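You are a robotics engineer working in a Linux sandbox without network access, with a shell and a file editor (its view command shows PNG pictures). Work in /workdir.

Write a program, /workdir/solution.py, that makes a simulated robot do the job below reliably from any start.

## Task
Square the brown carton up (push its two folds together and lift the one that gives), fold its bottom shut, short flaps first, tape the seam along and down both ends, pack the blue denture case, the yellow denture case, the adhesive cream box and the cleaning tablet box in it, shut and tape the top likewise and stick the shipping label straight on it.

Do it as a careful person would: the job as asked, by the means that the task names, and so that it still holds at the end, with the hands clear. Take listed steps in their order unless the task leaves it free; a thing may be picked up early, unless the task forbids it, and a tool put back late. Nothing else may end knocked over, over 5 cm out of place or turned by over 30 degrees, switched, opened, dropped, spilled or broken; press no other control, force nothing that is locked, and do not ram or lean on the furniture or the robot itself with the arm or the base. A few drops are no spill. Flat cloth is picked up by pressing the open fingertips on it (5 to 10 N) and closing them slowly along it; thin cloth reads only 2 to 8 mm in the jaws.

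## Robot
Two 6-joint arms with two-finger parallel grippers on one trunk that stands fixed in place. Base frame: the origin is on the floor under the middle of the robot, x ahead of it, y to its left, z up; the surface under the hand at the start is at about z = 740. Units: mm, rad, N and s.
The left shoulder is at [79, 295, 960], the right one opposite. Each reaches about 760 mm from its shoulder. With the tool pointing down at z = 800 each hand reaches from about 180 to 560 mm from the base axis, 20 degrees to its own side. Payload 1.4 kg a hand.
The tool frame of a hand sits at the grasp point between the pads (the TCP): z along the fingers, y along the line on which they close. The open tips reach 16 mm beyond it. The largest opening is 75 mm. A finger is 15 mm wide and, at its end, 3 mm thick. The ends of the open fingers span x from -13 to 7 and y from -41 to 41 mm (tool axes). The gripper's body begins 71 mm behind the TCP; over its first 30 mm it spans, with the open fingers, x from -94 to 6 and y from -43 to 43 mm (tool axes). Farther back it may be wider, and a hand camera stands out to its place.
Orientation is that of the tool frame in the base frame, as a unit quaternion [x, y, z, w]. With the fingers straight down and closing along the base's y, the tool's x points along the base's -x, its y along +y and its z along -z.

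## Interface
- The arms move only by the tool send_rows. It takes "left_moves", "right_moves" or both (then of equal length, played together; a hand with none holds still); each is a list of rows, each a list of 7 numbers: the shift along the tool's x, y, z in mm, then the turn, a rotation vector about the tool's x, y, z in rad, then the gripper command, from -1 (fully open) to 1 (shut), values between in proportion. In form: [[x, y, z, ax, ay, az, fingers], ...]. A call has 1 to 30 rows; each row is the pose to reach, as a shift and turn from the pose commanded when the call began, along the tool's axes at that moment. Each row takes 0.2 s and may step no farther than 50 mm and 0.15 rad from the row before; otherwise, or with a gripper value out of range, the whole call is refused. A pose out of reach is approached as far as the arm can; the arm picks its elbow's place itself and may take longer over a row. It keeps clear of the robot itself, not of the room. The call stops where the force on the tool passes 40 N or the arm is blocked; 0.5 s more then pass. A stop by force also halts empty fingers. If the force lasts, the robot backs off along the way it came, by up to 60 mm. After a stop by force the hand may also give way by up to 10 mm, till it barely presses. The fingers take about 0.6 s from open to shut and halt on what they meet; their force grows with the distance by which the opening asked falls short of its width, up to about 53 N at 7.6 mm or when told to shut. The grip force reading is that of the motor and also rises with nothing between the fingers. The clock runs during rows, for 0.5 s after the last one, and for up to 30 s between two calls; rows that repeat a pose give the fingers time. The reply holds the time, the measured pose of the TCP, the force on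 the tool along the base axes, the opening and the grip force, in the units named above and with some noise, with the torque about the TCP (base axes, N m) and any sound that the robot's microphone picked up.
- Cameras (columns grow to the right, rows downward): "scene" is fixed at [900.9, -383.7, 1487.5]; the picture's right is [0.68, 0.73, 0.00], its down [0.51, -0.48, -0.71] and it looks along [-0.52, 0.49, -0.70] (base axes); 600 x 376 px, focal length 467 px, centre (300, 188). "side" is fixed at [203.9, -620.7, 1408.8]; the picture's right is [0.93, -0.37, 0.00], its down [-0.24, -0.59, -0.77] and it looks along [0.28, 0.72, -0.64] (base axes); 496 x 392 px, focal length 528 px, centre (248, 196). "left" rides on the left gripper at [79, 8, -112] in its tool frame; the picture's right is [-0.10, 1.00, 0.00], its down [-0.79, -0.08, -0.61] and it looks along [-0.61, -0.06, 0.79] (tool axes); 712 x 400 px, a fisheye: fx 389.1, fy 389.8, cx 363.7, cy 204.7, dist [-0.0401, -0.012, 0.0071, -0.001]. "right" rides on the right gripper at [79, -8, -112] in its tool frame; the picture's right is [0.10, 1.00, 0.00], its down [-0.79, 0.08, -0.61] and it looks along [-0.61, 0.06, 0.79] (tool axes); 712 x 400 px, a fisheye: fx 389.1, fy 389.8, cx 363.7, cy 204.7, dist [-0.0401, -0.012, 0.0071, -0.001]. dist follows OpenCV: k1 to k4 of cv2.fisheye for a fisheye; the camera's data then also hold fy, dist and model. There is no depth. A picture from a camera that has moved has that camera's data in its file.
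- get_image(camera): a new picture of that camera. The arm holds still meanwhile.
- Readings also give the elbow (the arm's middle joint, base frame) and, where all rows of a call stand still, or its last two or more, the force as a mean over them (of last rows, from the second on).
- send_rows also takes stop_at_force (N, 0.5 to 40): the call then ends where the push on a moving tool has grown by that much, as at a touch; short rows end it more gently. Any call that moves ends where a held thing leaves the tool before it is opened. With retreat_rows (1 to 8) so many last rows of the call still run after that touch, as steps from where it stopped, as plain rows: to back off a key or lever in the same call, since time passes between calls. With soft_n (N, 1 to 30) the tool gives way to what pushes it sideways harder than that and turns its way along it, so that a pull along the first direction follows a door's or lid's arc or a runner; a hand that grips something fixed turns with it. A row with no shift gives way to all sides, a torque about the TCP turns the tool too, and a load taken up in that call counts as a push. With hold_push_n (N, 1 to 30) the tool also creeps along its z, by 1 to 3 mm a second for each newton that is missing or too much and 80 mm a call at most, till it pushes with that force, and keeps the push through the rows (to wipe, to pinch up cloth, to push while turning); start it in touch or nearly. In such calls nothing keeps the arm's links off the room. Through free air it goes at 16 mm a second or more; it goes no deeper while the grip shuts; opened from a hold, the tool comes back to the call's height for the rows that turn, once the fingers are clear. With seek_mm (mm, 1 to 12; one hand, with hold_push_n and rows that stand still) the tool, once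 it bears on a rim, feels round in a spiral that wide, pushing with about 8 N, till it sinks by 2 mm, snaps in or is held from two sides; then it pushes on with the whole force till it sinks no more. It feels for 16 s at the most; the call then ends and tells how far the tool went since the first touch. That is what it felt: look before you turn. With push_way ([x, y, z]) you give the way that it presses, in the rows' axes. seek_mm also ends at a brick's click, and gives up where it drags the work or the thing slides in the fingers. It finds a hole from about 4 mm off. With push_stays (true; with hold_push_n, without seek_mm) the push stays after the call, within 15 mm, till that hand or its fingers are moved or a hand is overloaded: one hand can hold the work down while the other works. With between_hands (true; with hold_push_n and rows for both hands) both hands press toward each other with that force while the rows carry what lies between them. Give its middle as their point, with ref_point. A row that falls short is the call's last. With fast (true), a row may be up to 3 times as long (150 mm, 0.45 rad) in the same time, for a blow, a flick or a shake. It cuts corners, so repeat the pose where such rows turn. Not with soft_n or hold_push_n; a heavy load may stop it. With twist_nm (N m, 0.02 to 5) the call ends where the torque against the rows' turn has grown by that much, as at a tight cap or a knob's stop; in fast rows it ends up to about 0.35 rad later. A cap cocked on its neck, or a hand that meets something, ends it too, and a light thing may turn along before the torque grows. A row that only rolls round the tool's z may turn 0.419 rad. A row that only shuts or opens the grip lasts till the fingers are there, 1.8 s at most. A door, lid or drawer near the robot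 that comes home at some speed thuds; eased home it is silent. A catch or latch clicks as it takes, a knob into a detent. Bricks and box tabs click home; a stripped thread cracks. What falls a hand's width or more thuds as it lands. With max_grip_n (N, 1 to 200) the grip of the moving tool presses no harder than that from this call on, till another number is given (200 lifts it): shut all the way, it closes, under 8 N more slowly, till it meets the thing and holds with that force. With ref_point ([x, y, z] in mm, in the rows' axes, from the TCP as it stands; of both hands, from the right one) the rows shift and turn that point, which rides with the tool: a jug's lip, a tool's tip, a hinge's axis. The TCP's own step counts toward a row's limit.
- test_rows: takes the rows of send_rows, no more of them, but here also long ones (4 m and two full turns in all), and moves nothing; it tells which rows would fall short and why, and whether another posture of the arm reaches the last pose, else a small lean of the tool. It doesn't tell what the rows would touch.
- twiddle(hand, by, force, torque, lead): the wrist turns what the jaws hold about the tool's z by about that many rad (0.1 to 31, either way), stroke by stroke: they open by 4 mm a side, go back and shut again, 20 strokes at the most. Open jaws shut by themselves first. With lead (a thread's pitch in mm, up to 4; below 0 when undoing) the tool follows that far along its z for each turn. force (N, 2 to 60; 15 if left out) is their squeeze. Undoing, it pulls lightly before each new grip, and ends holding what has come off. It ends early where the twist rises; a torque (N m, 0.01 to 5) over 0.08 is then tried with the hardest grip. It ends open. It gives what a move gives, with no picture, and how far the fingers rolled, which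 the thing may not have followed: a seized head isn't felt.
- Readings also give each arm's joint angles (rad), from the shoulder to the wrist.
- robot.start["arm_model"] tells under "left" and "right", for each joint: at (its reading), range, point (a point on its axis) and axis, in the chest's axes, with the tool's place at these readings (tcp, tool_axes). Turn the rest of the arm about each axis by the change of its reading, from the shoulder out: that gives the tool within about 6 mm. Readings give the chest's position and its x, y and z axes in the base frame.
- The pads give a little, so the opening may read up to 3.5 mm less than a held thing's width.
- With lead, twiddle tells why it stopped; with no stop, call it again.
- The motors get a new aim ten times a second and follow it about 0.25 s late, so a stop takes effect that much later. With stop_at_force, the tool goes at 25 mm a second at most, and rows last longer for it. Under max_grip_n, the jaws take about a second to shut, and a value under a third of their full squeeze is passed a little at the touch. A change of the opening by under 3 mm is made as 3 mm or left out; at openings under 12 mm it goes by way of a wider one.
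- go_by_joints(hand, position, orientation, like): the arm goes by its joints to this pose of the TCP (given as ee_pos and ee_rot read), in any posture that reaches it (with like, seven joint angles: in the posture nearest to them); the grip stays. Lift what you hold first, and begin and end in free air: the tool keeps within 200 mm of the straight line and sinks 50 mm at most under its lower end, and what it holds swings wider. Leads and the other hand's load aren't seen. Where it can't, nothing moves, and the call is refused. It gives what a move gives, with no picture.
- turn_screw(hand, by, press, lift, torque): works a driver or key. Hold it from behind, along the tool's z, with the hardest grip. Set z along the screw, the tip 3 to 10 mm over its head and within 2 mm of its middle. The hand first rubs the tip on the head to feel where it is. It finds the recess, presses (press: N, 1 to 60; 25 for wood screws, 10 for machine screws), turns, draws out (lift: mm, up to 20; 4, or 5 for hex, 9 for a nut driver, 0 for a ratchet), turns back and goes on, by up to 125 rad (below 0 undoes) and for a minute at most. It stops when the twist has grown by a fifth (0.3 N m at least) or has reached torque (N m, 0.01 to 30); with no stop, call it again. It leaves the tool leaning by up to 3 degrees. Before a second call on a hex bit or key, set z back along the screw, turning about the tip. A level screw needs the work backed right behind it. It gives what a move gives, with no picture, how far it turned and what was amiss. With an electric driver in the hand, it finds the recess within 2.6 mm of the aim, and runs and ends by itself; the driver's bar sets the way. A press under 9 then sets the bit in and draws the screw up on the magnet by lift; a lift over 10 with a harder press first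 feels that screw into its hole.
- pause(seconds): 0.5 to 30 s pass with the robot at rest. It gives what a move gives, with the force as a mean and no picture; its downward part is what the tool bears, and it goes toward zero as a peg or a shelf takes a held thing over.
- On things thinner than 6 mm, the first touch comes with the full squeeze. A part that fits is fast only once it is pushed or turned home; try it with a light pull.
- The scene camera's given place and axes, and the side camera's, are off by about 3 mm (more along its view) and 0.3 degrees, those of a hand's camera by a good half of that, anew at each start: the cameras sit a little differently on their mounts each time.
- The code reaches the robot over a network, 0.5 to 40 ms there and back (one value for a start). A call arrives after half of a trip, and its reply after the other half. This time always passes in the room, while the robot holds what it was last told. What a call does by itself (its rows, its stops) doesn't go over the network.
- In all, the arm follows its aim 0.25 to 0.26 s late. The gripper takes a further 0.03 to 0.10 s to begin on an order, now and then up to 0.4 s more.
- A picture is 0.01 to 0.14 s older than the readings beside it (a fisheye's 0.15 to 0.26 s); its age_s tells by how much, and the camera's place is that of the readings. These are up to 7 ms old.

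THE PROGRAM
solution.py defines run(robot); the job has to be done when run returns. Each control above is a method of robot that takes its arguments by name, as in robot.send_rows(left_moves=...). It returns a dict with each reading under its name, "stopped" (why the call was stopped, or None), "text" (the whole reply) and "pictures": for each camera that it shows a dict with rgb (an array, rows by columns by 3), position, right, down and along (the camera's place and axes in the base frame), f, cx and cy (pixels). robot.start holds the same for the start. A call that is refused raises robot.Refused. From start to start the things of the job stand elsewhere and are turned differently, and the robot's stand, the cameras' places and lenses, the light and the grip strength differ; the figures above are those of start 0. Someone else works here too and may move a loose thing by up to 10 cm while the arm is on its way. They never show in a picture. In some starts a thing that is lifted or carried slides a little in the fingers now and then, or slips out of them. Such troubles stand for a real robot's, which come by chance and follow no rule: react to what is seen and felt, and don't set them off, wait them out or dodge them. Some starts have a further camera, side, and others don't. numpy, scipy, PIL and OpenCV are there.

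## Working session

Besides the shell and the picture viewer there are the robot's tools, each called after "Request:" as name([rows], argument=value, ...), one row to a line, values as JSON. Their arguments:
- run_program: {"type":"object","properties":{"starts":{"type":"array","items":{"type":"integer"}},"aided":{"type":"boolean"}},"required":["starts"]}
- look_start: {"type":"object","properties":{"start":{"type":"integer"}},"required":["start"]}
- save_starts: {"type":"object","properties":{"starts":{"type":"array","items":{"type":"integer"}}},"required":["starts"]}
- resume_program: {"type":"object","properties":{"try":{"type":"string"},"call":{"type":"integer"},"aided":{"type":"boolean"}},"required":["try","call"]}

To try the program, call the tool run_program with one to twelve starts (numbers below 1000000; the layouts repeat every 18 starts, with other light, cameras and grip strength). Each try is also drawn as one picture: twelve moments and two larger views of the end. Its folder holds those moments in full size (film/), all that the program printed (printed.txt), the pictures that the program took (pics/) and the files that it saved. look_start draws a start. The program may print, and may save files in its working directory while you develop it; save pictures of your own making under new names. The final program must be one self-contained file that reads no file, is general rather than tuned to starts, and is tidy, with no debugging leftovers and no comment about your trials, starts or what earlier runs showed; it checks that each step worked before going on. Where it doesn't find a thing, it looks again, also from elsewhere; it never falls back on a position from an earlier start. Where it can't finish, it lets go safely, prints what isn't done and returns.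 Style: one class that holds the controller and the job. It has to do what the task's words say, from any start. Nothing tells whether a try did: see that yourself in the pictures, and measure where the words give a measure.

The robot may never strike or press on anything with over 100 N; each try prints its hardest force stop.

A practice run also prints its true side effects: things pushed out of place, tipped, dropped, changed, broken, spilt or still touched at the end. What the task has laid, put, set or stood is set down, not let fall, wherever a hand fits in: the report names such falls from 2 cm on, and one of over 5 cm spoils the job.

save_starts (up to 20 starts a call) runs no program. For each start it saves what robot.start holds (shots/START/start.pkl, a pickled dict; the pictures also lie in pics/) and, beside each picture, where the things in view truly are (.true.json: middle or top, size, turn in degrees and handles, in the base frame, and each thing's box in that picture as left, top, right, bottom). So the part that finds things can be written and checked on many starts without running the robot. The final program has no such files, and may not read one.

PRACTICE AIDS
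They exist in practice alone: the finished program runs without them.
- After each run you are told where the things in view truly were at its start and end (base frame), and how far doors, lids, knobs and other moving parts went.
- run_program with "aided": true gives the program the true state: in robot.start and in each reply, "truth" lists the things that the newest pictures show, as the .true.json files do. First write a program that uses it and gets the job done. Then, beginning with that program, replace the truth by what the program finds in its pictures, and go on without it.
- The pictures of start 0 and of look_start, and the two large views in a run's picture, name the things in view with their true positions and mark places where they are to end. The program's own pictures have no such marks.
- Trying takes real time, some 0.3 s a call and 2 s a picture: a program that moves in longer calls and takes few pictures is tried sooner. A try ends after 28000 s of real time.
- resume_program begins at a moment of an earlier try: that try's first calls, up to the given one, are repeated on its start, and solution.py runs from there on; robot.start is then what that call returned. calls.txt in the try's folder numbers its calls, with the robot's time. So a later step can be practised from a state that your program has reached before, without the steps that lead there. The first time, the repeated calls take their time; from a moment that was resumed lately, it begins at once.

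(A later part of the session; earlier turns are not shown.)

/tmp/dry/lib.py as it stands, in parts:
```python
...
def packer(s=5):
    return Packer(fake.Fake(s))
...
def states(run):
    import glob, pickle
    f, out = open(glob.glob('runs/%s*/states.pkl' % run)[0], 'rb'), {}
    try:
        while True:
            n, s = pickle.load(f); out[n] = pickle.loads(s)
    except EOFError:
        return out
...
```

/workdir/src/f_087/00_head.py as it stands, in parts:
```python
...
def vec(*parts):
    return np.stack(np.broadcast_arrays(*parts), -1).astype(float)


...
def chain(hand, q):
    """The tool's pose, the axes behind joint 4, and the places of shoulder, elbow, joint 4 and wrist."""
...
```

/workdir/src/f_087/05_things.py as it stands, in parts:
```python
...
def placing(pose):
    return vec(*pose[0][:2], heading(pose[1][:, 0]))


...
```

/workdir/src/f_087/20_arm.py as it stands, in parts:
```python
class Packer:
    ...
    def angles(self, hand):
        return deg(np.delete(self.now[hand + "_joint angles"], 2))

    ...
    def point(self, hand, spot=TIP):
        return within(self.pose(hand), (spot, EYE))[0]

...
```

```bash
cd /workdir && cat f/60_gun.py f/80_label.py f/dev0.py f/dev1.py; cat r.sh c.sh g.sh
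```

```text
    # The tape gun

    def gun_reach(self, gun, *facings):
        """How much room the left hand has to take the gun those ways round."""
        grips = joined(*(withdrawn(within(gun, gun_grip(facing)), vec(0, 70)) for facing in facings))
        return self.gaps(self.spheres("left", grips, 55), self.room("gun"), table=TABLE - 20).min(-1)

    def take_gun(self, facing):
        def plan():
            if self.gun_reach(self.at["gun"], facing) < -8:
                raise RuntimeError("the tape gun is out of reach")
            return "left", 55, withdrawn(within(self.at["gun"], gun_grip(facing)), vec(70, 30, 0))

        for _ in range(4):
            _, path = self.approach("gun", plan)
            self.follow(15, left=row(path, [0, 1]))
            self.move(5, left=row(path, 2))
            self.show("at gun", "l", self.at["gun"])  #DEV
            self.jaws("left", 0)
            self.hold("left", "gun", shifted(inverse(gun_grip(facing)), (self.pose("left")[0] - self.goal["left"][0]) * EZ))
            self.follow(14, left=shifted(row(path, 2), 50 * EZ))
            if self.now["left_opening"] > 12:
                return
            self.hold("left", None)
            self.move(left=row(path, 0))
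            self.seek("gun")
        raise RuntimeError("the tape gun can't be taken")

    def check_gun(self):
        """Sees how far the gun has slid in the jaws."""
        def seat(x, z, pivot):
            return within((vec(x, 0, z), turn(EY, pivot)), self.seat["left"])

        if self.now["left_opening"] < 12:
            raise RuntimeError("the tape gun has left the jaws")
        views, hand = [{**view, "clear": view["clear nearby"]} for view in self.look("left")], self.pose("left")
        slid, quality = self.fit("gun", lambda *slid: shape("gun", within(hand, seat(*slid))), (0, 0, 0), (12, 6, 12), views, [])
        self.hold("left", "gun", seat(*slid * (quality > GLIMPSED and size(slid) > 6)))
        say("  held", self.calls, slid, "q%d" % (100 * quality), within(hand, self.seat["left"])[0] - TRUTH.get("red tape gun", {"centre": 0})["centre"])  #DEV

    def ready_gun(self):
        """Lays the gun where the left hand can take it the other way round, as it must for taping."""
        def score(*where):
            gun = within(self.bench, level(*where, SHAPES["gun"][1]))
            laid = spheres_at(gun, GUN_SPHERES)
            return least(self.gun_reach(gun, 1, -1), clearance(laid, self.room("gun")), self.on_bench(spheres_at(gun, GUN_SPHERES[3:])), 15) \
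                + ((laid[0] - self.bench[0]) @ self.bench[1][:, 1]).min((-1, -2)) / 10

        if self.gun_home is None or self.gun_reach(self.at["gun"], 1) < -4:
            where, best = search(score, (-110, 80), (150, 340), (-90, -10))
            self.stage("gun rest %s %d" % (where, best))  #DEV
            self.take_gun(-1)
            self.gun_home = self.gun_home or self.at["gun"]
            self.lay("left", within(self.bench, level(*where, SHAPES["gun"][1])))

    def return_gun(self):
        self.stage("return gun")  #DEV
        self.take_gun(-1)
        self.lay("left", self.gun_home)
        self.seek("gun")
        if apart(self.at["gun"], self.gun_home) > 25:
            raise RuntimeError("the tape gun isn't back in its place")

    def taping_place(self):
        """A place for the carton, at which the left hand can draw the gun over it and the right hand can hold it."""
        room, high = self.room("carton"), self.at["carton"][0][2]

        def score(x, y, yaw):
            place = level(x, y, yaw, high)
            gun, rim = gun_on(place, *np.vstack(list(SEAM.values())).T[:3]), outline(body(place)[:2], body(self.at["carton"])[2])
            holder = self.spheres("right", across_seam(place, vec(15, 15, -15), vec(-30, 92, 14), vec(60, 50, 0), vec(58, 38, 38)), 14)
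            if len(x) == 1: say("   ", self.gaps(self.spheres("left", within(gun, gun_grip(1))), room).min(), self.gaps(holder, room).min(), clearance(spheres_at(gun, GUN_SPHERES), room)[0], self.on_bench(rim)[0], clearance(rim, room)[0])  #DEV
            return least(self.gaps(self.spheres("left", within(gun, gun_grip(1))), room).min(-1), self.gaps(holder, room).min(-1), 40,
                         clearance(spheres_at(gun, GUN_SPHERES), room) + 8, self.on_bench(rim) + 15, clearance(rim, room)) - np.hypot(x - 390, y - 40)[:, 0] / 20

        where, best = search(score, (300, 500), (-120, 260), (0, 45), crowd=48, rounds=10)
        say("station", where, best); best < 15 and score(*where[:, None, None])  #DEV
        return level(*where, high)

    def tape(self):
        """Draws the gun up the near end, along the seam and down the far end, and tips it there to cut.
        Tells how often the tape was heard to run on each of the three."""
        def gun(*where):
            return self.holding("left", gun_on(self.at["carton"], *where))

        def roll(part):
            self.heard = ""
            for *where, along, up in SEAM[part]:
                self.press("left", self.at["carton"][1] @ vec(along, 0, up), within(self.seat["left"], (ROLLER, EYE))[0])
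                self.follow(12 if along or up else 25, left=gun(*where))
                self.show("tape", "l", self.at["carton"])  #DEV
            sounds.append(self.heard.replace("heard: ", "").replace("rip", "r").replace("snap", "S"))  #DEV
            return self.heard.count("rip")

        sounds = []  #DEV
        self.travel("left", gun(*SEAM["near end"][0][:3]))
        self.settle("left", rounds=1)
        self.check_gun()
        self.spot_carton(self.look("right", *self.offset))
        near, top = roll("near end"), roll("near top")
        self.lift_off(15)
        top += roll("top")
        self.move(right=across_seam(self.at["carton"], -15, vec(100, 14), vec(50, 25)))
        self.follow(12, right=across_seam(self.at["carton"], -15, 14, 3))
        self.press("right", -11 * EZ, HEEL)
        self.settle("right", rounds=1)
        self.spot_carton(self.look("right", *self.offset))
        far = roll("far end") + roll("cut")
        self.relax("left")
        self.move(left=gun(vec(114, 150, 150), vec(12, 12, 90), 58))
        self.lift_off(-15)
        say("TAPED", " / ".join(sounds))  #DEV
        return vec(near, top, far)

    def close_end(self):
        """Shuts and tapes the upper end; goes over it again while tape is missing and more still sticks."""
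        laid = 0
        for _ in range(3):
            self.ready_gun()
            self.shut_end()
            self.stage("take gun")  #DEV
            self.take_gun(1)
            self.stage("tape")  #DEV
            more = self.tape()
            laid += more
            self.lay("left", self.at["gun"])
            self.seek("carton")
            if self.upper.min() > 70 and all(laid >= ((2, 10, 2) if more.any() else (1, 7, 1))):
                return self.put_carton(self.at["carton"], np.full(4, 90))
        raise RuntimeError("the tape doesn't hold")

    # The label

    def plan_labelling(self, spot):
        """The right hand's ways to take the label by its free end and to lay it on the spot."""
        label, room = self.at["label"], self.room("label", "carton")

        def taking(pitch, yaw, side):
            return joined(label_grip(label, pitch, yaw, side, vec(45, 0)), label_grip(shifted(label, times(vec(25, 110), EZ)), pitch + 15, yaw, side, vec(-5, -30)))

        def laying(pitch, yaw, side):
            return label_grip(shifted(spot, times(vec(120, 70, 25, 8, 8), EZ)), pitch, yaw, side, vec(-70, -45, -8, 0, 50))

        def score(low, steep, *way):
            arm = self.spheres("right", taking(low, *way), 24)
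            return least(self.gaps(arm, self.room("label")).min(-1), self.gaps(self.spheres("right", laying(steep, *way)), room).min(-1), 20) \
                - (low / 5 + abs(steep - 35) / 5 + abs(way[0]) / 6)[:, 0]

        (low, steep, *way), best = search(score, (0, 45), (30, 50), (-50, 50), (-1, 1))
        say("label", vec(low, steep, *way), best)  #DEV
        return "right", 24, taking(low, *way), laying(steep, *way)

    def label_at(self, pose, views):
        """How far from that pose the label is shifted and turned, and how well it shows there."""
        found = self.fit("label", lambda *off: shape("label", within(pose, level(*off, 0))), (0, 0, 0), (20, 20, 12), views, [])  #DEV
        say("   label at", found[0], "q%d" % (100 * found[1]))  #DEV
        return self.fit("label", lambda *off: shape("label", within(pose, level(*off, 0))), (0, 0, 0), (20, 20, 12), views, [])

    def stick_label(self):
        """The right hand peels the label off and lays it on the carton; the left rubs it down."""
        self.stage("label")  #DEV
        room, spot = self.room("carton"), within(self.at["carton"], (vec(0, 0, 50), EYE))
        _, path, laying = self.approach("label", lambda: self.plan_labelling(spot))
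        self.move(right=row(path, 0))
        self.settle("right")
        self.follow(12, right=row(path, 1))
        self.jaws("right", 0)
        self.lab("gripped", self.at["label"])  #DEV
        self.move(6, right=row(path, 2))
        self.lab("peeling", self.at["label"])  #DEV
        self.move(6, right=row(path, 3))
        self.lab("peeled", self.at["label"])  #DEV
        self.make_way("right", laying)
        self.travel("right", row(laying, 0))
        self.settle("right")
        if self.label_at(self.at["label"], self.look("left", *self.offset))[1] > SEEN:
            raise RuntimeError("the label stays on its feeder")
        self.lab("over", spot)  #DEV
        for k in 1, 2, 3:
            self.follow(15, right=row(laying, k))
            self.lab("laying", spot)  #DEV
        still = [self.standing("right")]

        def rubbing(x, y, roll, along=vec(45, 0), up=0):
            return within(spot, tool_at(vec(along, 0, up), leaning(x, y, roll)))

        def score(*lean):
            return least(self.gaps(self.spheres("left", rubbing(*lean), 40), room, still).min(-1), 25) - abs(lean[0] / 3)[:, 0]

        lean, best = max((search(score, (-25, 25), (0, 0), (roll - 1, roll + 1), rounds=2) for roll in (0, 180)), key=lambda found: found[1])
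        say("rub", lean, best)  #DEV
        self.travel("left", rubbing(*lean, 45, 30), 40)
        for along in 45, 20, -5, -30, -50:
            if along == -5:
                self.jaws("right", 10)
                self.move(5, right=row(laying, 4))
                self.lab("let go", spot)  #DEV
                self.move(right=withdrawn(self.goal["right"], 60))
                self.watch("right", spot[0], self.spheres("left", rubbing(*lean, vec(20, -50)), 40))
            self.move(left=rubbing(*lean, along, 15))
            self.settle("left", rounds=1)
            self.move(5, left=rubbing(*lean, along, -1))
            self.press("left", -6 * EZ)
            self.settle("left", rounds=1)
            self.show("dab", "l", spot)  #DEV
            self.relax("left")
            self.move(left=rubbing(*lean, along, 15))
        self.load["label"] = within(inverse(self.at["carton"]), spot)
        views = self.seek("carton")
        (*_, askew), quality = self.label_at(within(self.at["carton"], self.load["label"]), views)
        self.lab("done", spot)  #DEV
        if quality < GLIMPSED or abs(askew) > 6:
            raise RuntimeError("the label isn't straight on the carton")


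import pickle
np.set_printoptions(precision=1, suppress=True, linewidth=200)
DBG = open("dbg.txt", "w")
EVER = {}
TRUTH, LOG, STATES = {}, [], open("states.pkl", "wb")


def say(*a):
    print(*[round(float(k), 1) if isinstance(k, (float, np.floating)) else k for k in a], file=DBG, flush=True)


def true_frame(T):
    """Full pose from the truth: z toward the bottom flaps, and the shear."""
    shear = next((T[n]["now"] - 90 for n in ("left wall", "right wall") if n in T), 0)
    names = [n for w, s in (("left wall", "left"), ("brown carton", "front"), ("right wall", "right"), ("back wall", "back")) for n in (w, s + " bottom flap", s + " top flap")]
    ang = lambda k: [T[n]["now"] if n in T else 0 for n in names[k::3]]
    boxes = panels((np.zeros(3), EYE), shear, ang(1), ang(2))
    A, B = (np.array(v, float) for v in zip(*[(box[0], T[n]["centre"]) for n, box in zip(names, boxes) if n in T]))
    R = Rotation.align_vectors(B - B.mean(0), A - A.mean(0))[0].as_matrix()
    return (B.mean(0) - R @ A.mean(0), R), shear, vec(*ang(1)), vec(*ang(2)), size((A - A.mean(0)) @ R.T - B + B.mean(0)).max()


def carton_error(T, pose, shear, upper):
    true, s, up, low, bad = true_frame(T)
    if true[1][:, 2] @ pose[1][:, 2] < 0:
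        true, s, up = (true[0], true[1] @ turn(EX, 180)), -s, low[[0, 3, 2, 1]]
    if true[1][:, 0] @ pose[1][:, 0] < 0:
        true, up = (true[0], true[1] @ turn(EZ, 180)), up[[2, 3, 0, 1]]
    return [true[0].round(), round(heading(true[1][:, 0])), "err", (pose[0] - true[0]).round(), spun(pose[1] @ true[1].T).round(), "shear", s, "%+d" % round(shear - s), "flaps", up.round(), (upper - up).round()] + ["STALE"] * int(bad > 6)

    def noted(self, name, arguments):
        self.calls = getattr(self, "calls", 0) + 1
        pickle.dump((self.calls, pickle.dumps({"was": {k: v for k, v in self.now.items() if k not in ("pictures", "text")}, **{k: v for k, v in vars(self).items() if k not in ("robot", "now", "views", "was") and not callable(v)}})), STATES)
        STATES.flush()
        for t in self.now.get("truth") or []:
            old = EVER.get(t["name"])
            if old and size(vec(*t["centre"]) - old["centre"]) > 12 and "label" not in t["name"].split()[1:] and "door" not in t["name"] and not any(n and n in t["name"] for n in (*self.held.values(), *self.load)) \
                    and ("carton" not in t["name"] or min(size(self.reading(h)[0] - t["centre"]) for h in HANDS) > 230 and name != "get_image"):
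                say("MOVED", self.calls, t["name"], vec(*t["centre"]) - old["centre"], round(t["yaw"] - old["yaw"]), [round(size(self.reading(h)[0] - old["centre"])) for h in HANDS])
            TRUTH[t["name"].replace("brown carton ", "")] = EVER[t["name"].replace("brown carton ", "")] = t
        extra = [l for l in self.now["text"].split("\n") if l and not l.startswith(("time", "left_", "right_", "chest", "left joints", "right joints", "stops so far", "hardest press"))]
        if extra == ["heard: rip"]:
            print("rip%d" % self.calls, end=" ", file=DBG, flush=True)
        elif extra and name != "get_image":
            say("TEXT", self.calls, *extra)

    def show(self, tag="", hands="", ref=None):
        T = {t["name"].replace("brown carton ", ""): t for t in self.now.get("truth") or []}
        out = [self.calls, tag] + ["".join(w[0] for w in n.split()).replace("f", "F", n.startswith("front")) + "=%d" % t["now"] for n, t in sorted(T.items())
                                   if "now" in t and "door" not in n and "back wall" != n != "right wall" and abs(t["now"]) > 1.5]
        if "inside" in T:
            out += [T["inside"]["top"], "%d" % T["inside"]["yaw"]]
        elif ref is not None:
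            out += [((vec(*T[n]["centre"]) - ref[0]) @ ref[1]).round() for n in ("back wall", "brown carton") if n in T][:1]
        if "brown carton" in T:
            out += ["t%d" % T["brown carton"]["tilt"]]
        for h in HANDS:
            if h[0] in hands:
                p, R = self.pose(h)
                spot = self.push[h][1]
                G = EYE if ref is None else ref[1]
                out += ["|" + h[0], ((self.point(h, spot) - (0 if ref is None else ref[0])) @ G).round() + 0, "e", ((self.point(h, spot) - within(self.goal[h], (spot, EYE))[0]) @ G).round() + 0,
                        round(size(spun(R @ self.goal[h][1].T))), "F", (self.felt(h, spot) @ G).round() + 0]
        say(*out)

    def peek(self, *cameras):
        for camera in cameras or ("side", "scene"):
            if camera in self.robot.start["pictures"] or camera != "side" or True:
                try:
                    self.call("get_image", camera=camera)
                except self.robot.Refused:
                    pass

    def stage(self, text):
        say("STAGE", getattr(self, "calls", 0), "%ds" % self.now["time"], text)

    def restore(self):
        vars(self).update(pickle.loads(SAVED))

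    def lab(self, tag, ref):
        self.peek("side", "right")
        t = TRUTH.get("shipping label")
        if t: say("   label", (vec(*t["centre"]) - ref[0]) @ ref[1], wrap(t["yaw"] - heading(ref[1][:, 0]), 90), {k: v for k, v in t.items() if k in ("tilt", "foot_top_z", "size")})
        self.show(tag, "r", ref)

    def keep(self, view):
        if type(self.robot).__name__ == "Fake": return
        with open("views.pkl", "ab") as f:
            pickle.dump({**{k: v for k, v in view.items() if k not in ("planes", "rgb", "clear", "clear nearby")}, "png": cv2.imencode(".png", view["rgb"])[1], "clear": cv2.imencode(".png", view["clear"])[1],
                         "call": getattr(self, "calls", 0), "truth": self.now.get("truth")}, f)

    def judge(self, name, quality):
        T, out = TRUTH, []
        try:
            if name == "flat":
                f = T["front bottom flap"]; v = unit(vec(*f["axis"]) * (1, 1, 0)); u = np.cross(v, EZ); c = vec(*f["pivot"]) + 48 * u - 70 * v
                out = [placing(self.at["carton"]) - vec(*c[:2], heading(u))]
            elif name == "carton":
                out = carton_error(T, self.at["carton"], self.shear, self.upper)
            else:
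                t = T[{"label": "shipping label", "gun": "red tape gun"}.get(name, name)]
                e = placing(self.at[name]) - vec(*t["centre"][:2], t["yaw"]); e[2] = wrap(e[2], 90); out = [e]
        except (KeyError, ValueError) as e:
            pass
        say("  seen", self.calls if hasattr(self, "calls") else 0, name[:6], "q%d" % (100 * quality), *out)

    def felt(self, hand, spot=TIP):
        q, w = self.angles(hand), np.array([0.35, 1.0, 0.8, 0.09, 0.1, 0.08])
        torque = STIFFNESS * self.lag(hand)
        torque = torque - self.torque(hand, q, self.weight[hand]) - friction(q, torque) * self.drag[hand]
        return np.linalg.lstsq(jacobian(hand, q, spot)[:, :3] / w[:, None], torque / w, rcond=None)[0]
#!/bin/bash
# r.sh first last [run call] : dev build of the job's steps first..last-1
cd /workdir; ./m.sh x1.py $3 $4; echo "FIRST, LAST = $1, $2" >> solution.py
#!/bin/bash
# c.sh run start from to : dbg lines between two call numbers, short
./g.sh $1 $2 '1,$' 400 | awk -v a=$3 -v b=$4 '{ if (match($0, /^(rip[0-9]+ )*(STAGE |TEXT | seen | held |BLOCKED )?[0-9]+ /)) { s = substr($0, RSTART, RLENGTH); gsub(/rip[0-9]+ |[A-Za-z ]/, "", s); n = s + 0 } if (n >= a && n <= b) print }' | sed -E 's/ [a-zA-Z]+[fw]=(90|89)//g; s/ t90//; s/rip[0-9]+/r/g' | cut -c1-${5:-190}
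#!/bin/bash
# g.sh run start [sed range] [width]
sed -E 's/  +/ /g; s/\.0([], ])/\1/g; s/\.([] ])/\1/g; s/\[ /[/g; s/ \]/]/g; s/, / /g; s/-0([] ])/0\1/g' /workdir/runs/$1_start$2/dbg.txt | sed -n "${3:-1,\$}p" | cut -c1-${4:-220}
```

```bash
cd /workdir && ./c.sh 087 53 195 262 200; echo ------; ./c.sh 087 39 205 240 200; echo -----; ./c.sh 087 36 200 245 160 | head -30; ls runs/087_start53 runs/087_start53/film | head -40
```

```text
195 set bbf=-7 lw=87 [403 0 902] -163 |r [391 70 946] e [1 1 1] 0 F [-1 -1 1]
 seen 204 carton q96 [399 1 859] 17 err [1 0 0] [0 0 1] shear -2.6 +0 flaps [0 0 0 -8] [0 1 1 0]
STAGE 204 306s the long flaps don't stay folded
STAGE 204 306s the long flaps don't stay out
pair left [-17.6 0.1 0.5] 19.5
pair right [39.1 -0.1 -0.1] 19.0
pair left [-17.5 0.3 0.8] 19.5
pair right [39.1 -0.1 -0.1] 19.0
210 spread bbf=-40 Fbf=-40 lw=87 [403 3 901] -162 |l [4 93 76] e [-1 -1 0] 1 F [0 1 1] |r [12 -95 78] e [2 2 1] 1 F [-1 -1 2]
 seen 219 carton q96 [397 1 859] 18 err [1 0 0] [0 0 0] shear -3.9 +0 flaps [0 -15 0 -16] [2 1 0 1]
STAGE 219 332s the short flaps don't stay folded
pair left [-4.5 -36.5 -116.4 -6.9 12.7] 10.1
pair right [17.3 2.8 137.5 -6.4 23.3] 12.0
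pair left [-4.4 -37.2 -115.7 -11.4 10.8] 10.0
pair right [18.7 3.3 145.2 -8 16] 13.4
BLOCKED 224 31.8 2.6
225 short -20 bbf=-15 Fbf=-14 lw=86 [431 4 907] -177 t91 |l [134 -7 120] e [18 -7 26] 6 F [-2 -3 -9] |r [-118 0 92] e [-2 0 -2] 1 F [0 0 0]
 seen 234 carton q89 [409 11 859] 3 err [2 0 0] [0 0 0] shear -7.3 +0 flaps [-1 -15 0 -16] [28 1 16 -1]
STAGE 234 383s the short flaps don't stay folded
pair left [12.1 -6.8 65.1 -4.8 16.1] -5.2
pair right [37.2 20.8 71.6 -9 1.3] 9.2
pair left [12.2 1.5 88.1 1.3 -11.9] -9.8
pair right [25.2 15.3 123.6 -11.1 8.4] 9.3
travel left -8 [46 39 34 28 11 -2 -5]
BLOCKED 250 32.8 3.3
251 short 97 bbf=-15 btf=2 Fbf=-18 lbf=59 lw=87 rbf=101 [413 9 901] -176 |l [55 1 73] e [8 1 32] 4 F [0 -5 -11] |r [-49 -2 40] e [-2 -2 -1] 1 F [1 1 -4]
 seen 260 carton q94 [403 10 859] 5 err [1 0 0] [0 0 0] shear -3 +1 flaps [32 -17 59 -16] [19 1 5 0]
STAGE 260 436s long flaps
station [402.9 0.3 16.7] 24.2
long [75 -75 -31.5 0.4 17.7] 15.2
second [-0.1 14.8 -24.6 -12.7 -0.2 0.8] 13.2
------
 seen 206 carton q93 [384 74 859] 26 err [2 -2 0] [0 0 1] shear -0.8 +0 flaps [0 -1 0 -4] [-1 -1 0 0]
STAGE 206 318s the long flaps don't stay folded
STAGE 206 318s the long flaps don't stay out
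pair left [-7.8 0.1 0.8] 19.8
pair right [30.1 -0.2 -0.1] 19.2
pair left [-8.7 -4.4 0.9] 19.6
pair right [29.6 0 -0.6] 19.2
212 spread bbf=-40 Fbf=-41 lw=87 [388 73 901] -153 |l [10 94 76] e [3 0 1] 1 F [0 -1 0] |r [8 -96 75] e [0 -1 -1] 2 F [0 0 2]
 seen 221 carton q94 [384 71 859] 26 err [2 -3 0] [0 0 0] shear -2.2 +0 flaps [0 -15 0 -15] [0 -2 0 -1]
STAGE 221 348s the short flaps don't stay folded
pair left [-2.8 -28 -109.6 -4.3 11.2] 12.0
pair right [20.1 4.9 164.3 -15.2 10.7] 9.1
pair left [-3.9 -30.6 -111.8 -7.2 13.1] 11.3
pair right [16.7 6.5 150.8 -7.4 15.8] 12.5
BLOCKED 225 28.2 3.3
226 short -20 bbf=-15 Fbf=-15 lw=87 [420 76 914] -155 t91 |l [135 -6 114] e [19 -6 21] 6 F [-2 -2 -10] |r [-114 3 93] e [2 3 -1] 1 F [-1 0 1]
 seen 234 carton q86 [388 70 859] 25 err [2 -2 0] [0 0 0] shear -3.1 +0 flaps [1 -15 0 -15] [2 -2 9 -3]
STAGE 234 387s the short flaps don't stay folded
pair left [-1.6 -27.9 -105.2 -14 -6.9] 11.9
pair right [19.4 4.2 152 -11.3 15.7] 13.4
pair left [-2.9 -30.9 -112.1 -8.8 11.7] 11.3
pair right [17.1 7.9 150.6 -8.5 12.7] 13.3
BLOCKED 238 27.7 2.7
239 short -20 bbf=-15 Fbf=-15 lw=86 [421 77 912] -158 t91 |l [134 -7 115] e [18 -7 21] 6 F [-2 -2 -10] |r [-116 2 91] e [0 2 -2] 1 F [0 0 1]
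-----
 seen 208 carton q91 [424 47 859] 20 err [3 -2 0] [0 0 1] shear -1.2 +1 flaps [0 -1 0 -2] [3 -2 -1 0]
STAGE 208 326s the long flaps don't stay folded
STAGE 208 326s the long flaps don't stay out
pair left [-9.6 0 0.9] 19.7
pair right [32.4 0 -0.4] 19.2
pair left [-9.8 -0.4 0.2] 19.7
pair right [32.4 -0.1 -0.4] 19.2
214 spread bbf=-39 Fbf=-40 lw=87 [426 48 902] -159 |l [2 91 75] e [-1 -3 0] 1 F [0 1 1] |r [6 -93 75] e [-2 3 -1] 2 F [-2 -1 3]
 seen 223 carton q92 [423 45 859] 20 err [1 -3 0] [0 0 1] shear -3.7 -1 flaps [0 -14 0 -15] [1 -4 -1 0]
STAGE 223 350s the short flaps don't stay folded
pair left [-1.3 -37.3 -113.6 -14.4 5.4] 9.5
pair right [18.2 4.1 141.6 -5.6 15.4] 13.3
pair left [-0.8 -37 -109.4 -13.8 7.5] 10.1
pair right [17.8 4.3 141 -4.6 15.7] 13.0
241 short 121 bbf=-15 Fbf=-14 lbf=127 lw=88 rbf=126 [425 43 901] -161 |l [47 0 18] e [-6 0 -5] 1 F [2 0 -1] |r [-54 1 19] e [-1 1 -4] 1 F [-1 0 -3]
runs/087_start53:
calls.txt
dbg.txt
film
film.png
pics
printed.txt
solution.py
states.pkl
views.pkl

runs/087_start53/film:
00_0s.png
01_81s.png
02_148s.png
03_290s.png
04_404s.png
05_602s.png
06_709s.png
07_752s.png
08_782s.png
09_836s.png
10_865s.png
11_900s.png
```

```bash
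cd /workdir && cat t_why.py; python t_why.py 087_start53 left 214 226; python t_why.py 087_start53 right 218 224
```

```text
"""t_why.py run hand from to: where the hand is against its goal, and the closest things (model)."""
from lib import *
st = states(sys.argv[1]); hand=sys.argv[2]; b = packer()
NAMES=['fing']*26+['plate']*9+['motor']*4+['boom']*8+['cam']
for n in range(int(sys.argv[3]), int(sys.argv[4]) + 1):
    vars(b).update(st[n]); b.now = st[n]['was']; car=b.at['carton']
    if n>int(sys.argv[3]) and st[n-1]['was']['time']==b.now['time']: continue
    out=[]
    for pose in b.pose(hand), b.goal[hand]:
        sp=b.spheres(hand,pose,b.now[hand+'_opening']); names=NAMES+['load']*len(b.carried[hand])+['j5','j5b','elbow','upper']+['fore']*5
        near=sorted((box_gap(sp,box).min(),'%s%d-%s%d'%(k[:6],i,names[box_gap(sp,box).argmin()],box_gap(sp,box).argmin())) for k,v in {**b.things,'trunk':TRUNK}.items() for i,box in enumerate(v))[:2]
        out.append(' '.join('%s:%d'%(t,g) for g,t in near))
    print(n,((b.point(hand)-car[0])@car[1]).round()+0,'e',((b.pose(hand)[0]-b.goal[hand][0])@car[1]).round()+0,'q',b.angles(hand).round()+0,'T',STIFFNESS*b.lag(hand),*out[:1],'o%d'%b.now[hand+'_opening'])
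214 [-31. 144. 185.] e [-1.  0.  0.] q [  3.   3. 103.  68.  42.  43.] T [-0.5 -0.3  0.4  0.  -0.1 -0.1] trunk2-upper51:56 wall0-j548:77 o74
215 [-31. 144. 185.] e [-1.  0.  0.] q [  3.   3. 103.  68.  42.  43.] T [-0.5 -0.3  0.4  0.  -0.1 -0.1] trunk2-upper51:56 wall0-j548:77 o74
220 [138.   2. 120.] e [ 9.  3. 27.] q [ 21.  48.  37.  77.  53. -92.] T [ 1.3  5.2 -1.1  0.3  0.1 -0.1] carton1-fing5:37 trunk2-upper51:56 o0
221 [138.   2. 120.] e [ 9.  2. 26.] q [ 21.  48.  38.  77.  53. -92.] T [ 1.3  5.2 -1.2  0.4  0.1 -0.1] carton1-fing5:37 trunk2-upper51:56 o0
222 [138.   2. 120.] e [ 9.  2. 26.] q [ 21.  48.  38.  77.  53. -92.] T [ 1.3  5.2 -1.2  0.4  0.1 -0.1] carton1-fing5:37 trunk2-upper51:56 o0
223 [143.  -5. 119.] e [14. -5. 26.] q [ 21.  50.  35.  77.  53. -92.] T [1.9 6.2 1.8 0.6 0.1 0. ] carton1-fing5:41 trunk2-upper51:57 o0
224 [134.  -7. 120.] e [17. -6. 26.] q [ 22.  45.  43.  72.  53. -91.] T [2.1 4.1 3.1 0.6 0.1 0.2] carton1-fing5:33 trunk2-upper51:54 o0
225 [134.  -7. 120.] e [17. -6. 26.] q [ 22.  45.  43.  72.  53. -91.] T [2.1 4.1 3.1 0.6 0.1 0.2] carton1-fing5:33 trunk2-upper51:54 o0
226 [132.  -3. 121.] e [14. -2. 27.] q [ 22.  44.  45.  72.  53. -91.] T [1.3 2.6 1.  0.4 0.1 0.1] carton1-fing1:31 trunk2-upper51:53 o0
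218 [-114. -106.  192.] e [-1.  1. -1.] q [  1.   1. 105.  68.  38.  50.] T [-0.3 -0.9  0.6 -0.  -0.1  0.2] trunk3-upper51:57 carton4-fing1:73 o74
220 [-114. -105.  192.] e [-1.  1. -1.] q [  1.   1. 105.  68.  38.  50.] T [-0.3 -0.9  0.6 -0.  -0.1  0.2] trunk3-upper51:57 carton4-fing1:72 o74
221 [-143.  -53.  126.] e [-12. -59.  32.] q [ 35.  -1. 102.  63.  72. -18.] T [ 0.2 -0.7 -0.8 -0.1  0.  -0.1] carton3-fing1:38 carton4-fing5:51 o0
222 [-129.   -1.   94.] e [-1. -1.  0.] q [ 65.   4. 108.  57. 104. -82.] T [ 0.2  1.   0.4 -0.1  0.1 -0.1] carton3-fing3:24 carton0-fing3:52 o0
223 [-129.   -1.   94.] e [-1. -1.  1.] q [ 65.   4. 108.  57. 104. -82.] T [ 0.2  1.2  0.2 -0.1  0.1 -0.1] carton3-fing3:24 carton0-fing3:52 o0
224 [-118.    0.   92.] e [-2.  0. -2.] q [ 64.   6. 107.  57. 104. -84.] T [-0.3  0.9 -1.1 -0.1 -0.  -0. ] carton3-fing3:13 carton0-fing1:46 o0
```

```bash
cd /workdir && cat > t_f.py <<'E'
from lib import *
st = states(sys.argv[1]); hand=sys.argv[2]; b = packer()
for n in range(int(sys.argv[3]), int(sys.argv[4]) + 1):
    vars(b).update(st[n]); b.now = w = st[n]['was']
    if n>int(sys.argv[3]) and st[n-1]['was']['time']==b.now['time']: continue
    q=b.angles(hand); pts=chain(hand,q)[2]
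    print(n, round(w['time'],1), 'F',w[hand+'_contact_force'], 'M',w[hand+'_torque'],'pos',vec(*w[hand+'_ee_pos']).round(), 'sent-',(b.sent[hand][0]-w[hand+'_ee_pos']).round(), 'wrist', pts[3].round(), 'cam', b.point(hand, vec(86,0,-126)).round())
print('bench', placing(b.bench))
E
python t_f.py 087_start53 left 214 228; python t_f.py 087_start39 left 216 228; python t_f.py 087_start36 left 222 228; sed -n 218,226p runs/087_start53/calls.txt | cut -c1-200; cat runs/087_start53/printed.txt | head -20
```

```text
214 331.9 F [2.1, -0.9, -0.1] M [0.03, -0.04, 0.05] pos [ 325.  142. 1053.] sent- [-2.  0.  2.] wrist [ 353.  285. 1144.] cam [ 257.  198. 1177.]
215 332.9 F [2.0, 0.0, 0.8] M [0.06, -0.05, 0.03] pos [ 325.  142. 1053.] sent- [-2.  0.  2.] wrist [ 353.  285. 1144.] cam [ 257.  198. 1177.]
220 345.1 F [-8.5, 4.3, 2.7] M [-0.01, 0.09, 0.05] pos [528.  50. 993.] sent- [ -7.  -5. -31.] wrist [ 506.  128. 1145.] cam [ 568.  195. 1042.]
221 350.7 F [-4.5, 3.6, 3.7] M [0.02, 0.08, 0.01] pos [529.  50. 993.] sent- [ -8.  -5. -31.] wrist [ 506.  128. 1145.] cam [ 568.  194. 1041.]
222 354.7 F [-4.0, 3.5, 3.4] M [0.0, 0.08, 0.0] pos [529.  50. 993.] sent- [ -8.  -5. -31.] wrist [ 506.  128. 1145.] cam [ 568.  194. 1041.]
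223 355.4 F [-5.9, 5.8, 5.6] M [0.02, -0.02, 0.05] pos [535.  45. 991.] sent- [-21.  -4. -50.] wrist [ 510.  124. 1142.] cam [ 576.  189. 1040.]
224 356.1 F [6.6, 1.7, 10.8] M [0.11, 0.0, 0.04] pos [527.  41. 992.] sent- [-25.  -3. -42.] wrist [ 501.  121. 1142.] cam [ 568.  185. 1040.]
225 364.6 F [4.4, 2.4, 11.2] M [0.09, -0.01, 0.03] pos [527.  41. 992.] sent- [-25.  -3. -42.] wrist [ 501.  121. 1142.] cam [ 568.  185. 1040.]
226 365.4 F [7.0, 0.4, 8.8] M [0.01, -0.02, -0.04] pos [523.  44. 994.] sent- [-14.  -2. -23.] wrist [ 497.  123. 1145.] cam [ 563.  188. 1042.]
227 371.1 F [4.6, 1.5, 7.1] M [0.05, -0.01, -0.02] pos [523.  44. 994.] sent- [-14.  -2. -23.] wrist [ 497.  123. 1145.] cam [ 563.  188. 1042.]
228 375.2 F [4.2, 0.9, 6.8] M [0.0, 0.01, -0.03] pos [523.  44. 994.] sent- [-14.  -2. -23.] wrist [ 497.  123. 1145.] cam [ 563.  188. 1042.]
bench [439.2  -0.9  -6.1]
216 347.0 F [-0.4, 0.7, -1.1] M [-0.08, -0.03, 0.05] pos [ 286.  178. 1061.] sent- [-2.  2. -0.] wrist [ 209.  157. 1213.] cam [ 237.  279. 1164.]
217 348.0 F [1.7, -0.1, 0.4] M [-0.09, 0.02, 0.04] pos [ 286.  178. 1061.] sent- [-1.  2. -0.] wrist [ 208.  157. 1213.] cam [ 237.  279. 1164.]
222 355.2 F [-6.0, 3.0, 2.1] M [0.09, 0.06, 0.1] pos [506. 135. 988.] sent- [ -4.  -3. -24.] wrist [ 487.  191. 1150.] cam [ 539.  271. 1054.]
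223 363.1 F [-4.6, 2.0, 3.3] M [0.1, 0.04, 0.09] pos [506. 135. 988.] sent- [ -4.  -3. -23.] wrist [ 487.  191. 1150.] cam [ 539.  271. 1054.]
224 363.8 F [-3.8, 3.0, 9.0] M [0.03, 0.03, 0.01] pos [514. 132. 986.] sent- [-17.  -2. -38.] wrist [ 494.  189. 1146.] cam [ 548.  268. 1051.]
225 364.6 F [7.3, 2.5, 12.3] M [0.13, -0.05, -0.03] pos [508. 129. 987.] sent- [-24.  -6. -33.] wrist [ 486.  187. 1148.] cam [ 541.  266. 1052.]
226 373.1 F [4.9, 3.3, 11.1] M [0.1, 0.02, 0.02] pos [508. 129. 987.] sent- [-24.  -7. -33.] wrist [ 486.  187. 1148.] cam [ 541.  266. 1052.]
227 373.9 F [7.5, 1.5, 9.4] M [0.06, -0.07, -0.05] pos [506. 130. 989.] sent- [-17.  -5. -18.] wrist [ 482.  189. 1149.] cam [ 538.  267. 1053.]
228 382.0 F [4.4, 1.4, 7.2] M [0.04, -0.06, -0.06] pos [505. 130. 989.] sent- [-17.  -5. -18.] wrist [ 482.  188. 1149.] cam [ 537.  266. 1053.]
bench [385.6 154.8   4.3]
222 350.1 F [3.1, -0.2, 1.7] M [0.05, -0.02, 0.04] pos [ 348.  169. 1024.] sent- [-3.  0.  3.] wrist [ 378.  284. 1149.] cam [ 253.  232. 1122.]
224 361.2 F [-9.1, 1.6, -3.0] M [-0.02, 0.01, 0.07] pos [543. 102. 967.] sent- [-1. -2. -4.] wrist [ 528.  177. 1120.] cam [ 573.  239. 1016.]
225 366.4 F [-2.1, 0.7, -0.8] M [-0.01, -0.01, 0.03] pos [543. 102. 967.] sent- [-1. -2. -4.] wrist [ 528.  177. 1121.] cam [ 573.  239. 1016.]
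226 370.0 F [-2.3, 1.1, -1.1] M [0.0, 0.01, 0.0] pos [543. 102. 967.] sent- [-1. -2. -4.] wrist [ 528.  177. 1121.] cam [ 573.  239. 1016.]
227 370.8 F [0.6, 0.7, 0.6] M [-0.04, 0.0, -0.02] pos [542. 101. 966.] sent- [-1. -2. -4.] wrist [ 529.  176. 1121.] cam [ 574.  239. 1016.]
228 371.5 F [10.7, -1.3, 3.5] M [-0.03, 0.01, -0.08] pos [531.  96. 964.] sent- [-0. -0.  6.] wrist [ 519.  170. 1120.] cam [ 564.  233. 1015.]
bench [465.9  81.7  -1.2]
218 333.0 s get_image
219 333.0 s get_image
220 345.1 s send_rows
221 350.7 s send_rows
222 354.7 s send_rows
223 355.4 s send_rows
224 356.1 s send_rows
225 364.6 s pause
226 365.4 s send_rows
Not done, as the carton isn't found: shutting and taping its bottom, turning it over, packing it, shutting and taping its top, sticking the label on
```

View /workdir/runs/087_start53/film/04_404s.png

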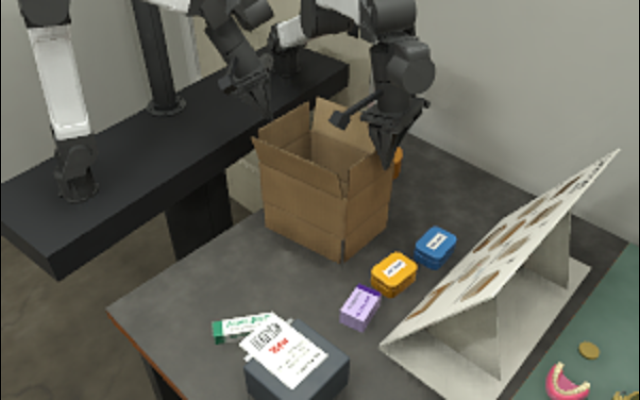

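```bash
cd /workdir && python t_why.py 087_start39 left 630 642;  python t_f.py 087_start39 left 633 642; python t_why.py 087_start39 left 222 226; python t_why.py 087_start36 left 224 226; cat x1.py; cat m.sh
```

```text
630 [ 169. -271.    0.] e [-3.  2. -2.] q [ 23.  66.  58.   8.  56. -39.] T [ 0.1  1.5 -1.6 -0.1  0.  -0.1] label0-fing1:7 leafle0-fing18:13 o69
631 [ 170. -273.    3.] e [-1.  0.  0.] q [ 23.  66.  58.   7.  56. -40.] T [ 0.1  1.5 -1.1 -0.1  0.  -0.1] label0-fing1:6 leafle0-fing18:13 o69
633 [ 170. -273.    3.] e [-1.  0.  0.] q [ 23.  66.  58.   7.  56. -40.] T [ 0.1  1.5 -1.1 -0.1  0.  -0.1] label0-fing1:6 leafle0-fing18:13 o69
634 [ 169. -279.   -3.] e [-1.  2. -3.] q [ 23.  68.  55.   8.  56. -39.] T [ 0.2  1.6 -2.3  0.2  0.1  0.1] label0-fing1:1 leafle0-fing22:9 o69
635 [ 176. -293.   -4.] e [7. 2. 6.] q [ 24.  72.  47.  10.  58. -39.] T [ 0.8  2.5 -2.6  0.2 -0.   0. ] label0-fing13:-1 leafle0-fing22:5 o68
636 [ 178. -309.   -9.] e [12.  0. 10.] q [ 24.  78.  36.  14.  58. -38.] T [ 1.7  2.8 -1.5  0.3 -0.1  0. ] cleani0-fing3:0 label0-fing17:4 o68
637 [ 177. -321.  -26.] e [13.  6.  6.] q [ 25.  88.  19.  21.  59. -38.] T [ 2.9  5.2 -5.7  0.5 -0.2  0.1] label0-fing21:-3 cleani0-fing3:-2 o68
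638 [ 177. -320.  -28.] e [13.  6.  4.] q [ 25.  88.  20.  20.  59. -37.] T [ 3.2  3.6 -3.4  0.4 -0.2  0.1] label0-fing21:-5 cleani0-fing3:-2 o68
639 [ 169. -324.  -28.] e [5. 3. 4.] q [ 26.  88.  21.  19.  59. -37.] T [ 2.4  4.2 -4.7  0.5 -0.2  0. ] cleani0-fing3:-5 label0-fing23:-4 o46
640 [ 165. -309.   -9.] e [  1.  17. -36.] q [ 26.  84.  21.  28.  61. -38.] T [ 1.9 -1.7 -5.   0.3 -0.5  0.2] label0-fing19:1 leafle0-fing22:28 o46
641 [ -34. -243.   51.] e [11.  5. 20.] q [ 60.  65.  45.  53. 145.  61.] T [ 0.7  2.6  0.9 -0.4 -0.4  0. ] label1-load52:3 label0-load52:5 o44
642 [ -35. -244.   50.] e [10.  4. 19.] q [ 60.  65.  45.  52. 145.  61.] T [ 0.9  3.9  1.6 -0.7 -0.9  0.1] label1-load52:2 label0-load52:5 o44
633 990.9 F [-5.5, 3.2, 1.7] M [-0.02, 0.09, -0.01] pos [631. -15. 808.] sent- [ 3.  0. -5.] wrist [571.  86. 934.] cam [583. 131. 805.]
634 991.6 F [-8.3, 5.0, 1.8] M [0.0, -0.03, -0.05] pos [633. -22. 803.] sent- [ 1. -1. -5.] wrist [574.  80. 929.] cam [586. 125. 799.]
635 992.4 F [-11.7, 6.4, 2.4] M [0.01, -0.01, -0.15] pos [646. -30. 800.] sent- [ -5.  -6. -10.] wrist [583.  70. 927.] cam [596. 116. 797.]
636 993.1 F [-10.5, 6.5, 3.1] M [-0.05, 0.04, -0.11] pos [656. -41. 797.] sent- [-15. -11. -20.] wrist [592.  60. 920.] cam [607. 105. 790.]
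637 994.7 F [4.2, 1.8, 0.4] M [-0.02, 0.17, -0.1] pos [662. -52. 781.] sent- [-23. -20. -22.] wrist [597.  47. 904.] cam [612.  94. 775.]
638 995.5 F [6.3, 3.2, 1.9] M [-0.15, 0.36, -0.4] pos [662. -52. 779.] sent- [-25. -23. -20.] wrist [597.  47. 902.] cam [612.  95. 773.]
639 998.3 F [3.7, 3.3, 2.7] M [-0.17, 0.12, -0.23] pos [657. -59. 778.] sent- [-20. -16. -19.] wrist [594.  42. 902.] cam [608.  88. 772.]
640 1000.4 F [1.1, 2.9, -2.1] M [0.02, 0.0, -0.08] pos [647. -51. 800.] sent- [ -8. -24.  36.] wrist [589.  42. 933.] cam [595.  96. 805.]
641 1007.8 F [-5.3, 13.0, 3.3] M [-0.07, -0.02, 0.03] pos [ 435. -120.  852.] sent- [ -7.  -9. -23.] wrist [ 326. -161.  980.] cam [ 292. -156.  845.]
642 1008.6 F [-1.0, 1.9, 7.7] M [0.05, -0.14, 0.11] pos [ 434. -122.  851.] sent- [-12. -16. -37.] wrist [ 325. -162.  978.] cam [ 291. -157.  844.]
bench [385.6 154.8   4.3]
222 [135.   0. 115.] e [ 6.  1. 21.] q [ 14.  38.  53.  79.  59. -97.] T [ 0.2  5.1 -1.6  0.4 -0.1 -0.1] carton1-fing5:30 trunk2-upper51:51 o0
223 [135.   0. 115.] e [ 6.  1. 21.] q [ 14.  38.  53.  79.  59. -97.] T [ 0.2  5.1 -1.6  0.4 -0.1 -0.1] carton1-fing5:30 trunk2-upper51:51 o0
224 [141.  -6. 112.] e [12. -5. 19.] q [ 14.  40.  50.  80.  58. -97.] T [ 0.8  5.3  1.9  0.5 -0.1 -0. ] carton1-fing5:34 trunk2-upper51:52 o0
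225 [135.  -7. 114.] e [18. -6. 21.] q [ 15.  37.  55.  77.  58. -97.] T [ 2.   3.4  3.6  0.5 -0.1  0.2] carton1-fing5:30 trunk2-upper51:50 o0
226 [135.  -6. 114.] e [18. -6. 21.] q [ 15.  37.  55.  77.  58. -97.] T [ 2.   3.4  3.6  0.5 -0.1  0.2] carton1-fing5:29 trunk2-upper51:50 o0
224 [129.   0.  93.] e [1. 0. 0.] q [ 15.  51.  38.  79.  52. -89.] T [ 0.3  1.7 -2.1  0.2  0.  -0.1] carton1-fing9:18 carton2-plate32:46 o0
225 [129.   0.  94.] e [1. 0. 0.] q [ 15.  51.  38.  79.  52. -89.] T [ 0.3  1.7 -1.9  0.2  0.  -0.1] carton1-fing9:18 carton2-plate32:46 o0
226 [129.   0.  94.] e [1. 0. 0.] q [ 15.  51.  38.  79.  52. -89.] T [ 0.3  1.7 -1.9  0.2  0.  -0.1] carton1-fing9:18 carton2-plate32:46 o0


def run(robot):
    if "SAVED" in globals():
        b = Packer.__new__(Packer); b.restore(); b.robot, b.now = robot, {**b.was, **robot.start}
        if not hasattr(b, "held"):
            b.held, b.seat, b.load = {}, {}, {}
            for h in HANDS: b.hold(h, None)
    else:
        b = Packer(robot)
    b.work()
#!/bin/bash
# dev build: m.sh exp.py [run call]   (with run and call, b.restore() takes up the controller's state of that moment)
cd /workdir; cat f/0*.py f/dev0.py f/1*.py f/2*.py f/dev1.py f/[3-8]*.py "$1" > solution.py 2>/dev/null
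[ -n "$2" ] && python3 - "$2" "$3" >> solution.py <<'PY'
import pickle, sys, glob
f = open(glob.glob('runs/%s*/states.pkl' % sys.argv[1])[0], 'rb')
while True:
    n, state = pickle.load(f)
    if n == int(sys.argv[2]):
        print("\nSAVED =", repr(state)); break
PY
python3 -m py_compile solution.py
```

```bash
cd /workdir && cat lib.py | head -60; cat t_dry.py
```

```text
"""Loads the dev build for offline tests."""
import sys, subprocess, json
import fake
import solution as S
from solution import *
S.DBG = sys.stdout
def packer(s=5):
    return Packer(fake.Fake(s))
def views(run):
    import glob, pickle
    f, out = open(glob.glob('runs/%s/views.pkl' % run)[0], 'rb'), []
    try:
        while True:
            v = pickle.load(f); v['rgb'] = cv2.imdecode(v.pop('png'), 1); v['clear'] = cv2.imdecode(v['clear'], 0)
            v['planes'] = cv2.split(sharpened(v['rgb'])); out.append(v)
            v['T'] = {t['name'].replace('brown carton ', ''): t for t in v.pop('truth') or []}
    except EOFError:
        return out
def draw(v, boxes=(), scale=1):
    im = cv2.resize((v['rgb'] * (0.55 + 0.45 * v['clear'][..., None]) + (1 - v['clear'][..., None]) * vec(0, 0, 50)).astype(np.uint8), None, fx=scale, fy=scale, interpolation=cv2.INTER_CUBIC)
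    for box in boxes:
        C = within(box[:2], (CORNERS * box[2], EYE))[0]
        for i in range(8):
            for k in (1, 2, 4):
                if not i & k: cv2.polylines(im, [(((to_pixels(v, np.linspace(C[i], C[i | k], 9)) + .5) * scale - .5).clip(-3000, 3000) * 8).astype(np.int32)], False, (0, 255, 0), 1, cv2.LINE_AA, 3)
    return im
def states(run):
    import glob, pickle
    f, out = open(glob.glob('runs/%s*/states.pkl' % run)[0], 'rb'), {}
    try:
        while True:
            n, s = pickle.load(f); out[n] = pickle.loads(s)
    except EOFError:
        return out
def truth(s):
    import glob
    T = {}
    for f in glob.glob('shots/%d/pics/*.true.json' % s):
        t = json.load(open(f))
        for x in (t if isinstance(t, list) else t['things']): T[x['name'].replace('brown carton ', '')] = x
    return T
def flat_of(T):
    f = T['front bottom flap']; v = vec(*f['axis']) * (1, 1, 0); v = unit(v); u = np.cross(v, EZ); c = vec(*f['pivot']) + 48 * u - 70 * v; c[2] = 740
    return c, turn(EZ, heading(u))
def layout(s):
    import pickle
    b = packer(s); T = truth(s); flat = flat_of(T); b.bench = pickle.load(open('bench.pkl', 'rb'))[s]
    for n in GOODS: b.put(n, (vec(*T[n]['centre']), turn(EZ, T[n]['yaw'])))
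    L = T['shipping label']; R = turn(EZ, L['yaw']); d = R[:, 1] * np.sign(R[:, 1] @ flat[1][:, 0])
    b.put('label', (vec(*L['centre']), turn(EZ, heading(d))))
    g = T.get('red tape gun'); b.put('gun', (vec(*g['centre']), turn(EZ, g['yaw'])) if g else within(b.bench, (vec(45, 282, 29), turn(EZ, 5))))
    b.things.update({n: [within(b.bench, x)] for n, x in FURNITURE.items()})
    b.put_carton(lying(flat, 2))
    return b
def shot(s):
    import pickle
    return pickle.load(open('shots/%d/start.pkl' % s, 'rb'))
def sheet(ims, cols, path='v/a.png', scale=1):
    h, w = max(i.shape[0] for i in ims), max(i.shape[1] for i in ims); out = np.zeros((h * -(-len(ims) // cols), w * cols, 3), np.uint8)
    for k, i in enumerate(ims): out[k // cols * h:k // cols * h + i.shape[0], k % cols * w:k % cols * w + i.shape[1]] = i
"""Plans the whole job on true layouts, with an ideal robot and perfect sight."""
from lib import *
import time
def ideal(s):
    b = layout(s); r = b.robot
    b.spot = lambda name, v: b.put(name, b.at[name]) or True; b.look = lambda *a: [{'clear nearby': 0}] * 2
    b.spot_carton = lambda v: True; b.fit = lambda name, model, guess, *a: (vec(*guess), 0.6); b.show = b.lab = b.peek = lambda *a: None
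    def square(h):
        flat = flat_under(*b.at['carton'][0][:2], heading(-b.at['carton'][1][:, 2])); _, place, slide, _ = b.plan_squaring(flat); b.shear = 0
        b.put_carton(lying(within(place, (-slide * EY, EYE)), 90))
    b.square = square; tape = b.tape; b.tape = lambda: tape() + 10
    for n in GOODS: S.EVER[n] = dict(centre=np.zeros(3), tilt=0)
    b.point = lambda hand, spot=TIP: within(b.goal[hand], (spot, EYE))[0]; b.behind = lambda h: 0; b.correct = lambda h: None; b.press = lambda *a: None
    return b
def dry(s, first=1, last=11):
    b = ideal(s)
    for k in range(first, min(last, 10)):
        pickle.dump({k: v for k, v in vars(b).items() if not callable(v)}, open('/workdir/dry/%d_%d.pkl' % (s, k), 'wb'))
        S.FIRST, S.LAST = k, k + 1 + (k == 9 and last > 10); b.work()
    return b
def moment(s, k):
    b = ideal(s); vars(b).update(pickle.load(open('/workdir/dry/%d_%d.pkl' % (s, k), 'rb'))); return b
if __name__ == '__main__':
    for s in map(int, sys.argv[1:]):
        t = time.time(); print('start', s); b = dry(s); print(round(time.time() - t), 's real', round(b.robot.t), 's sim')
```

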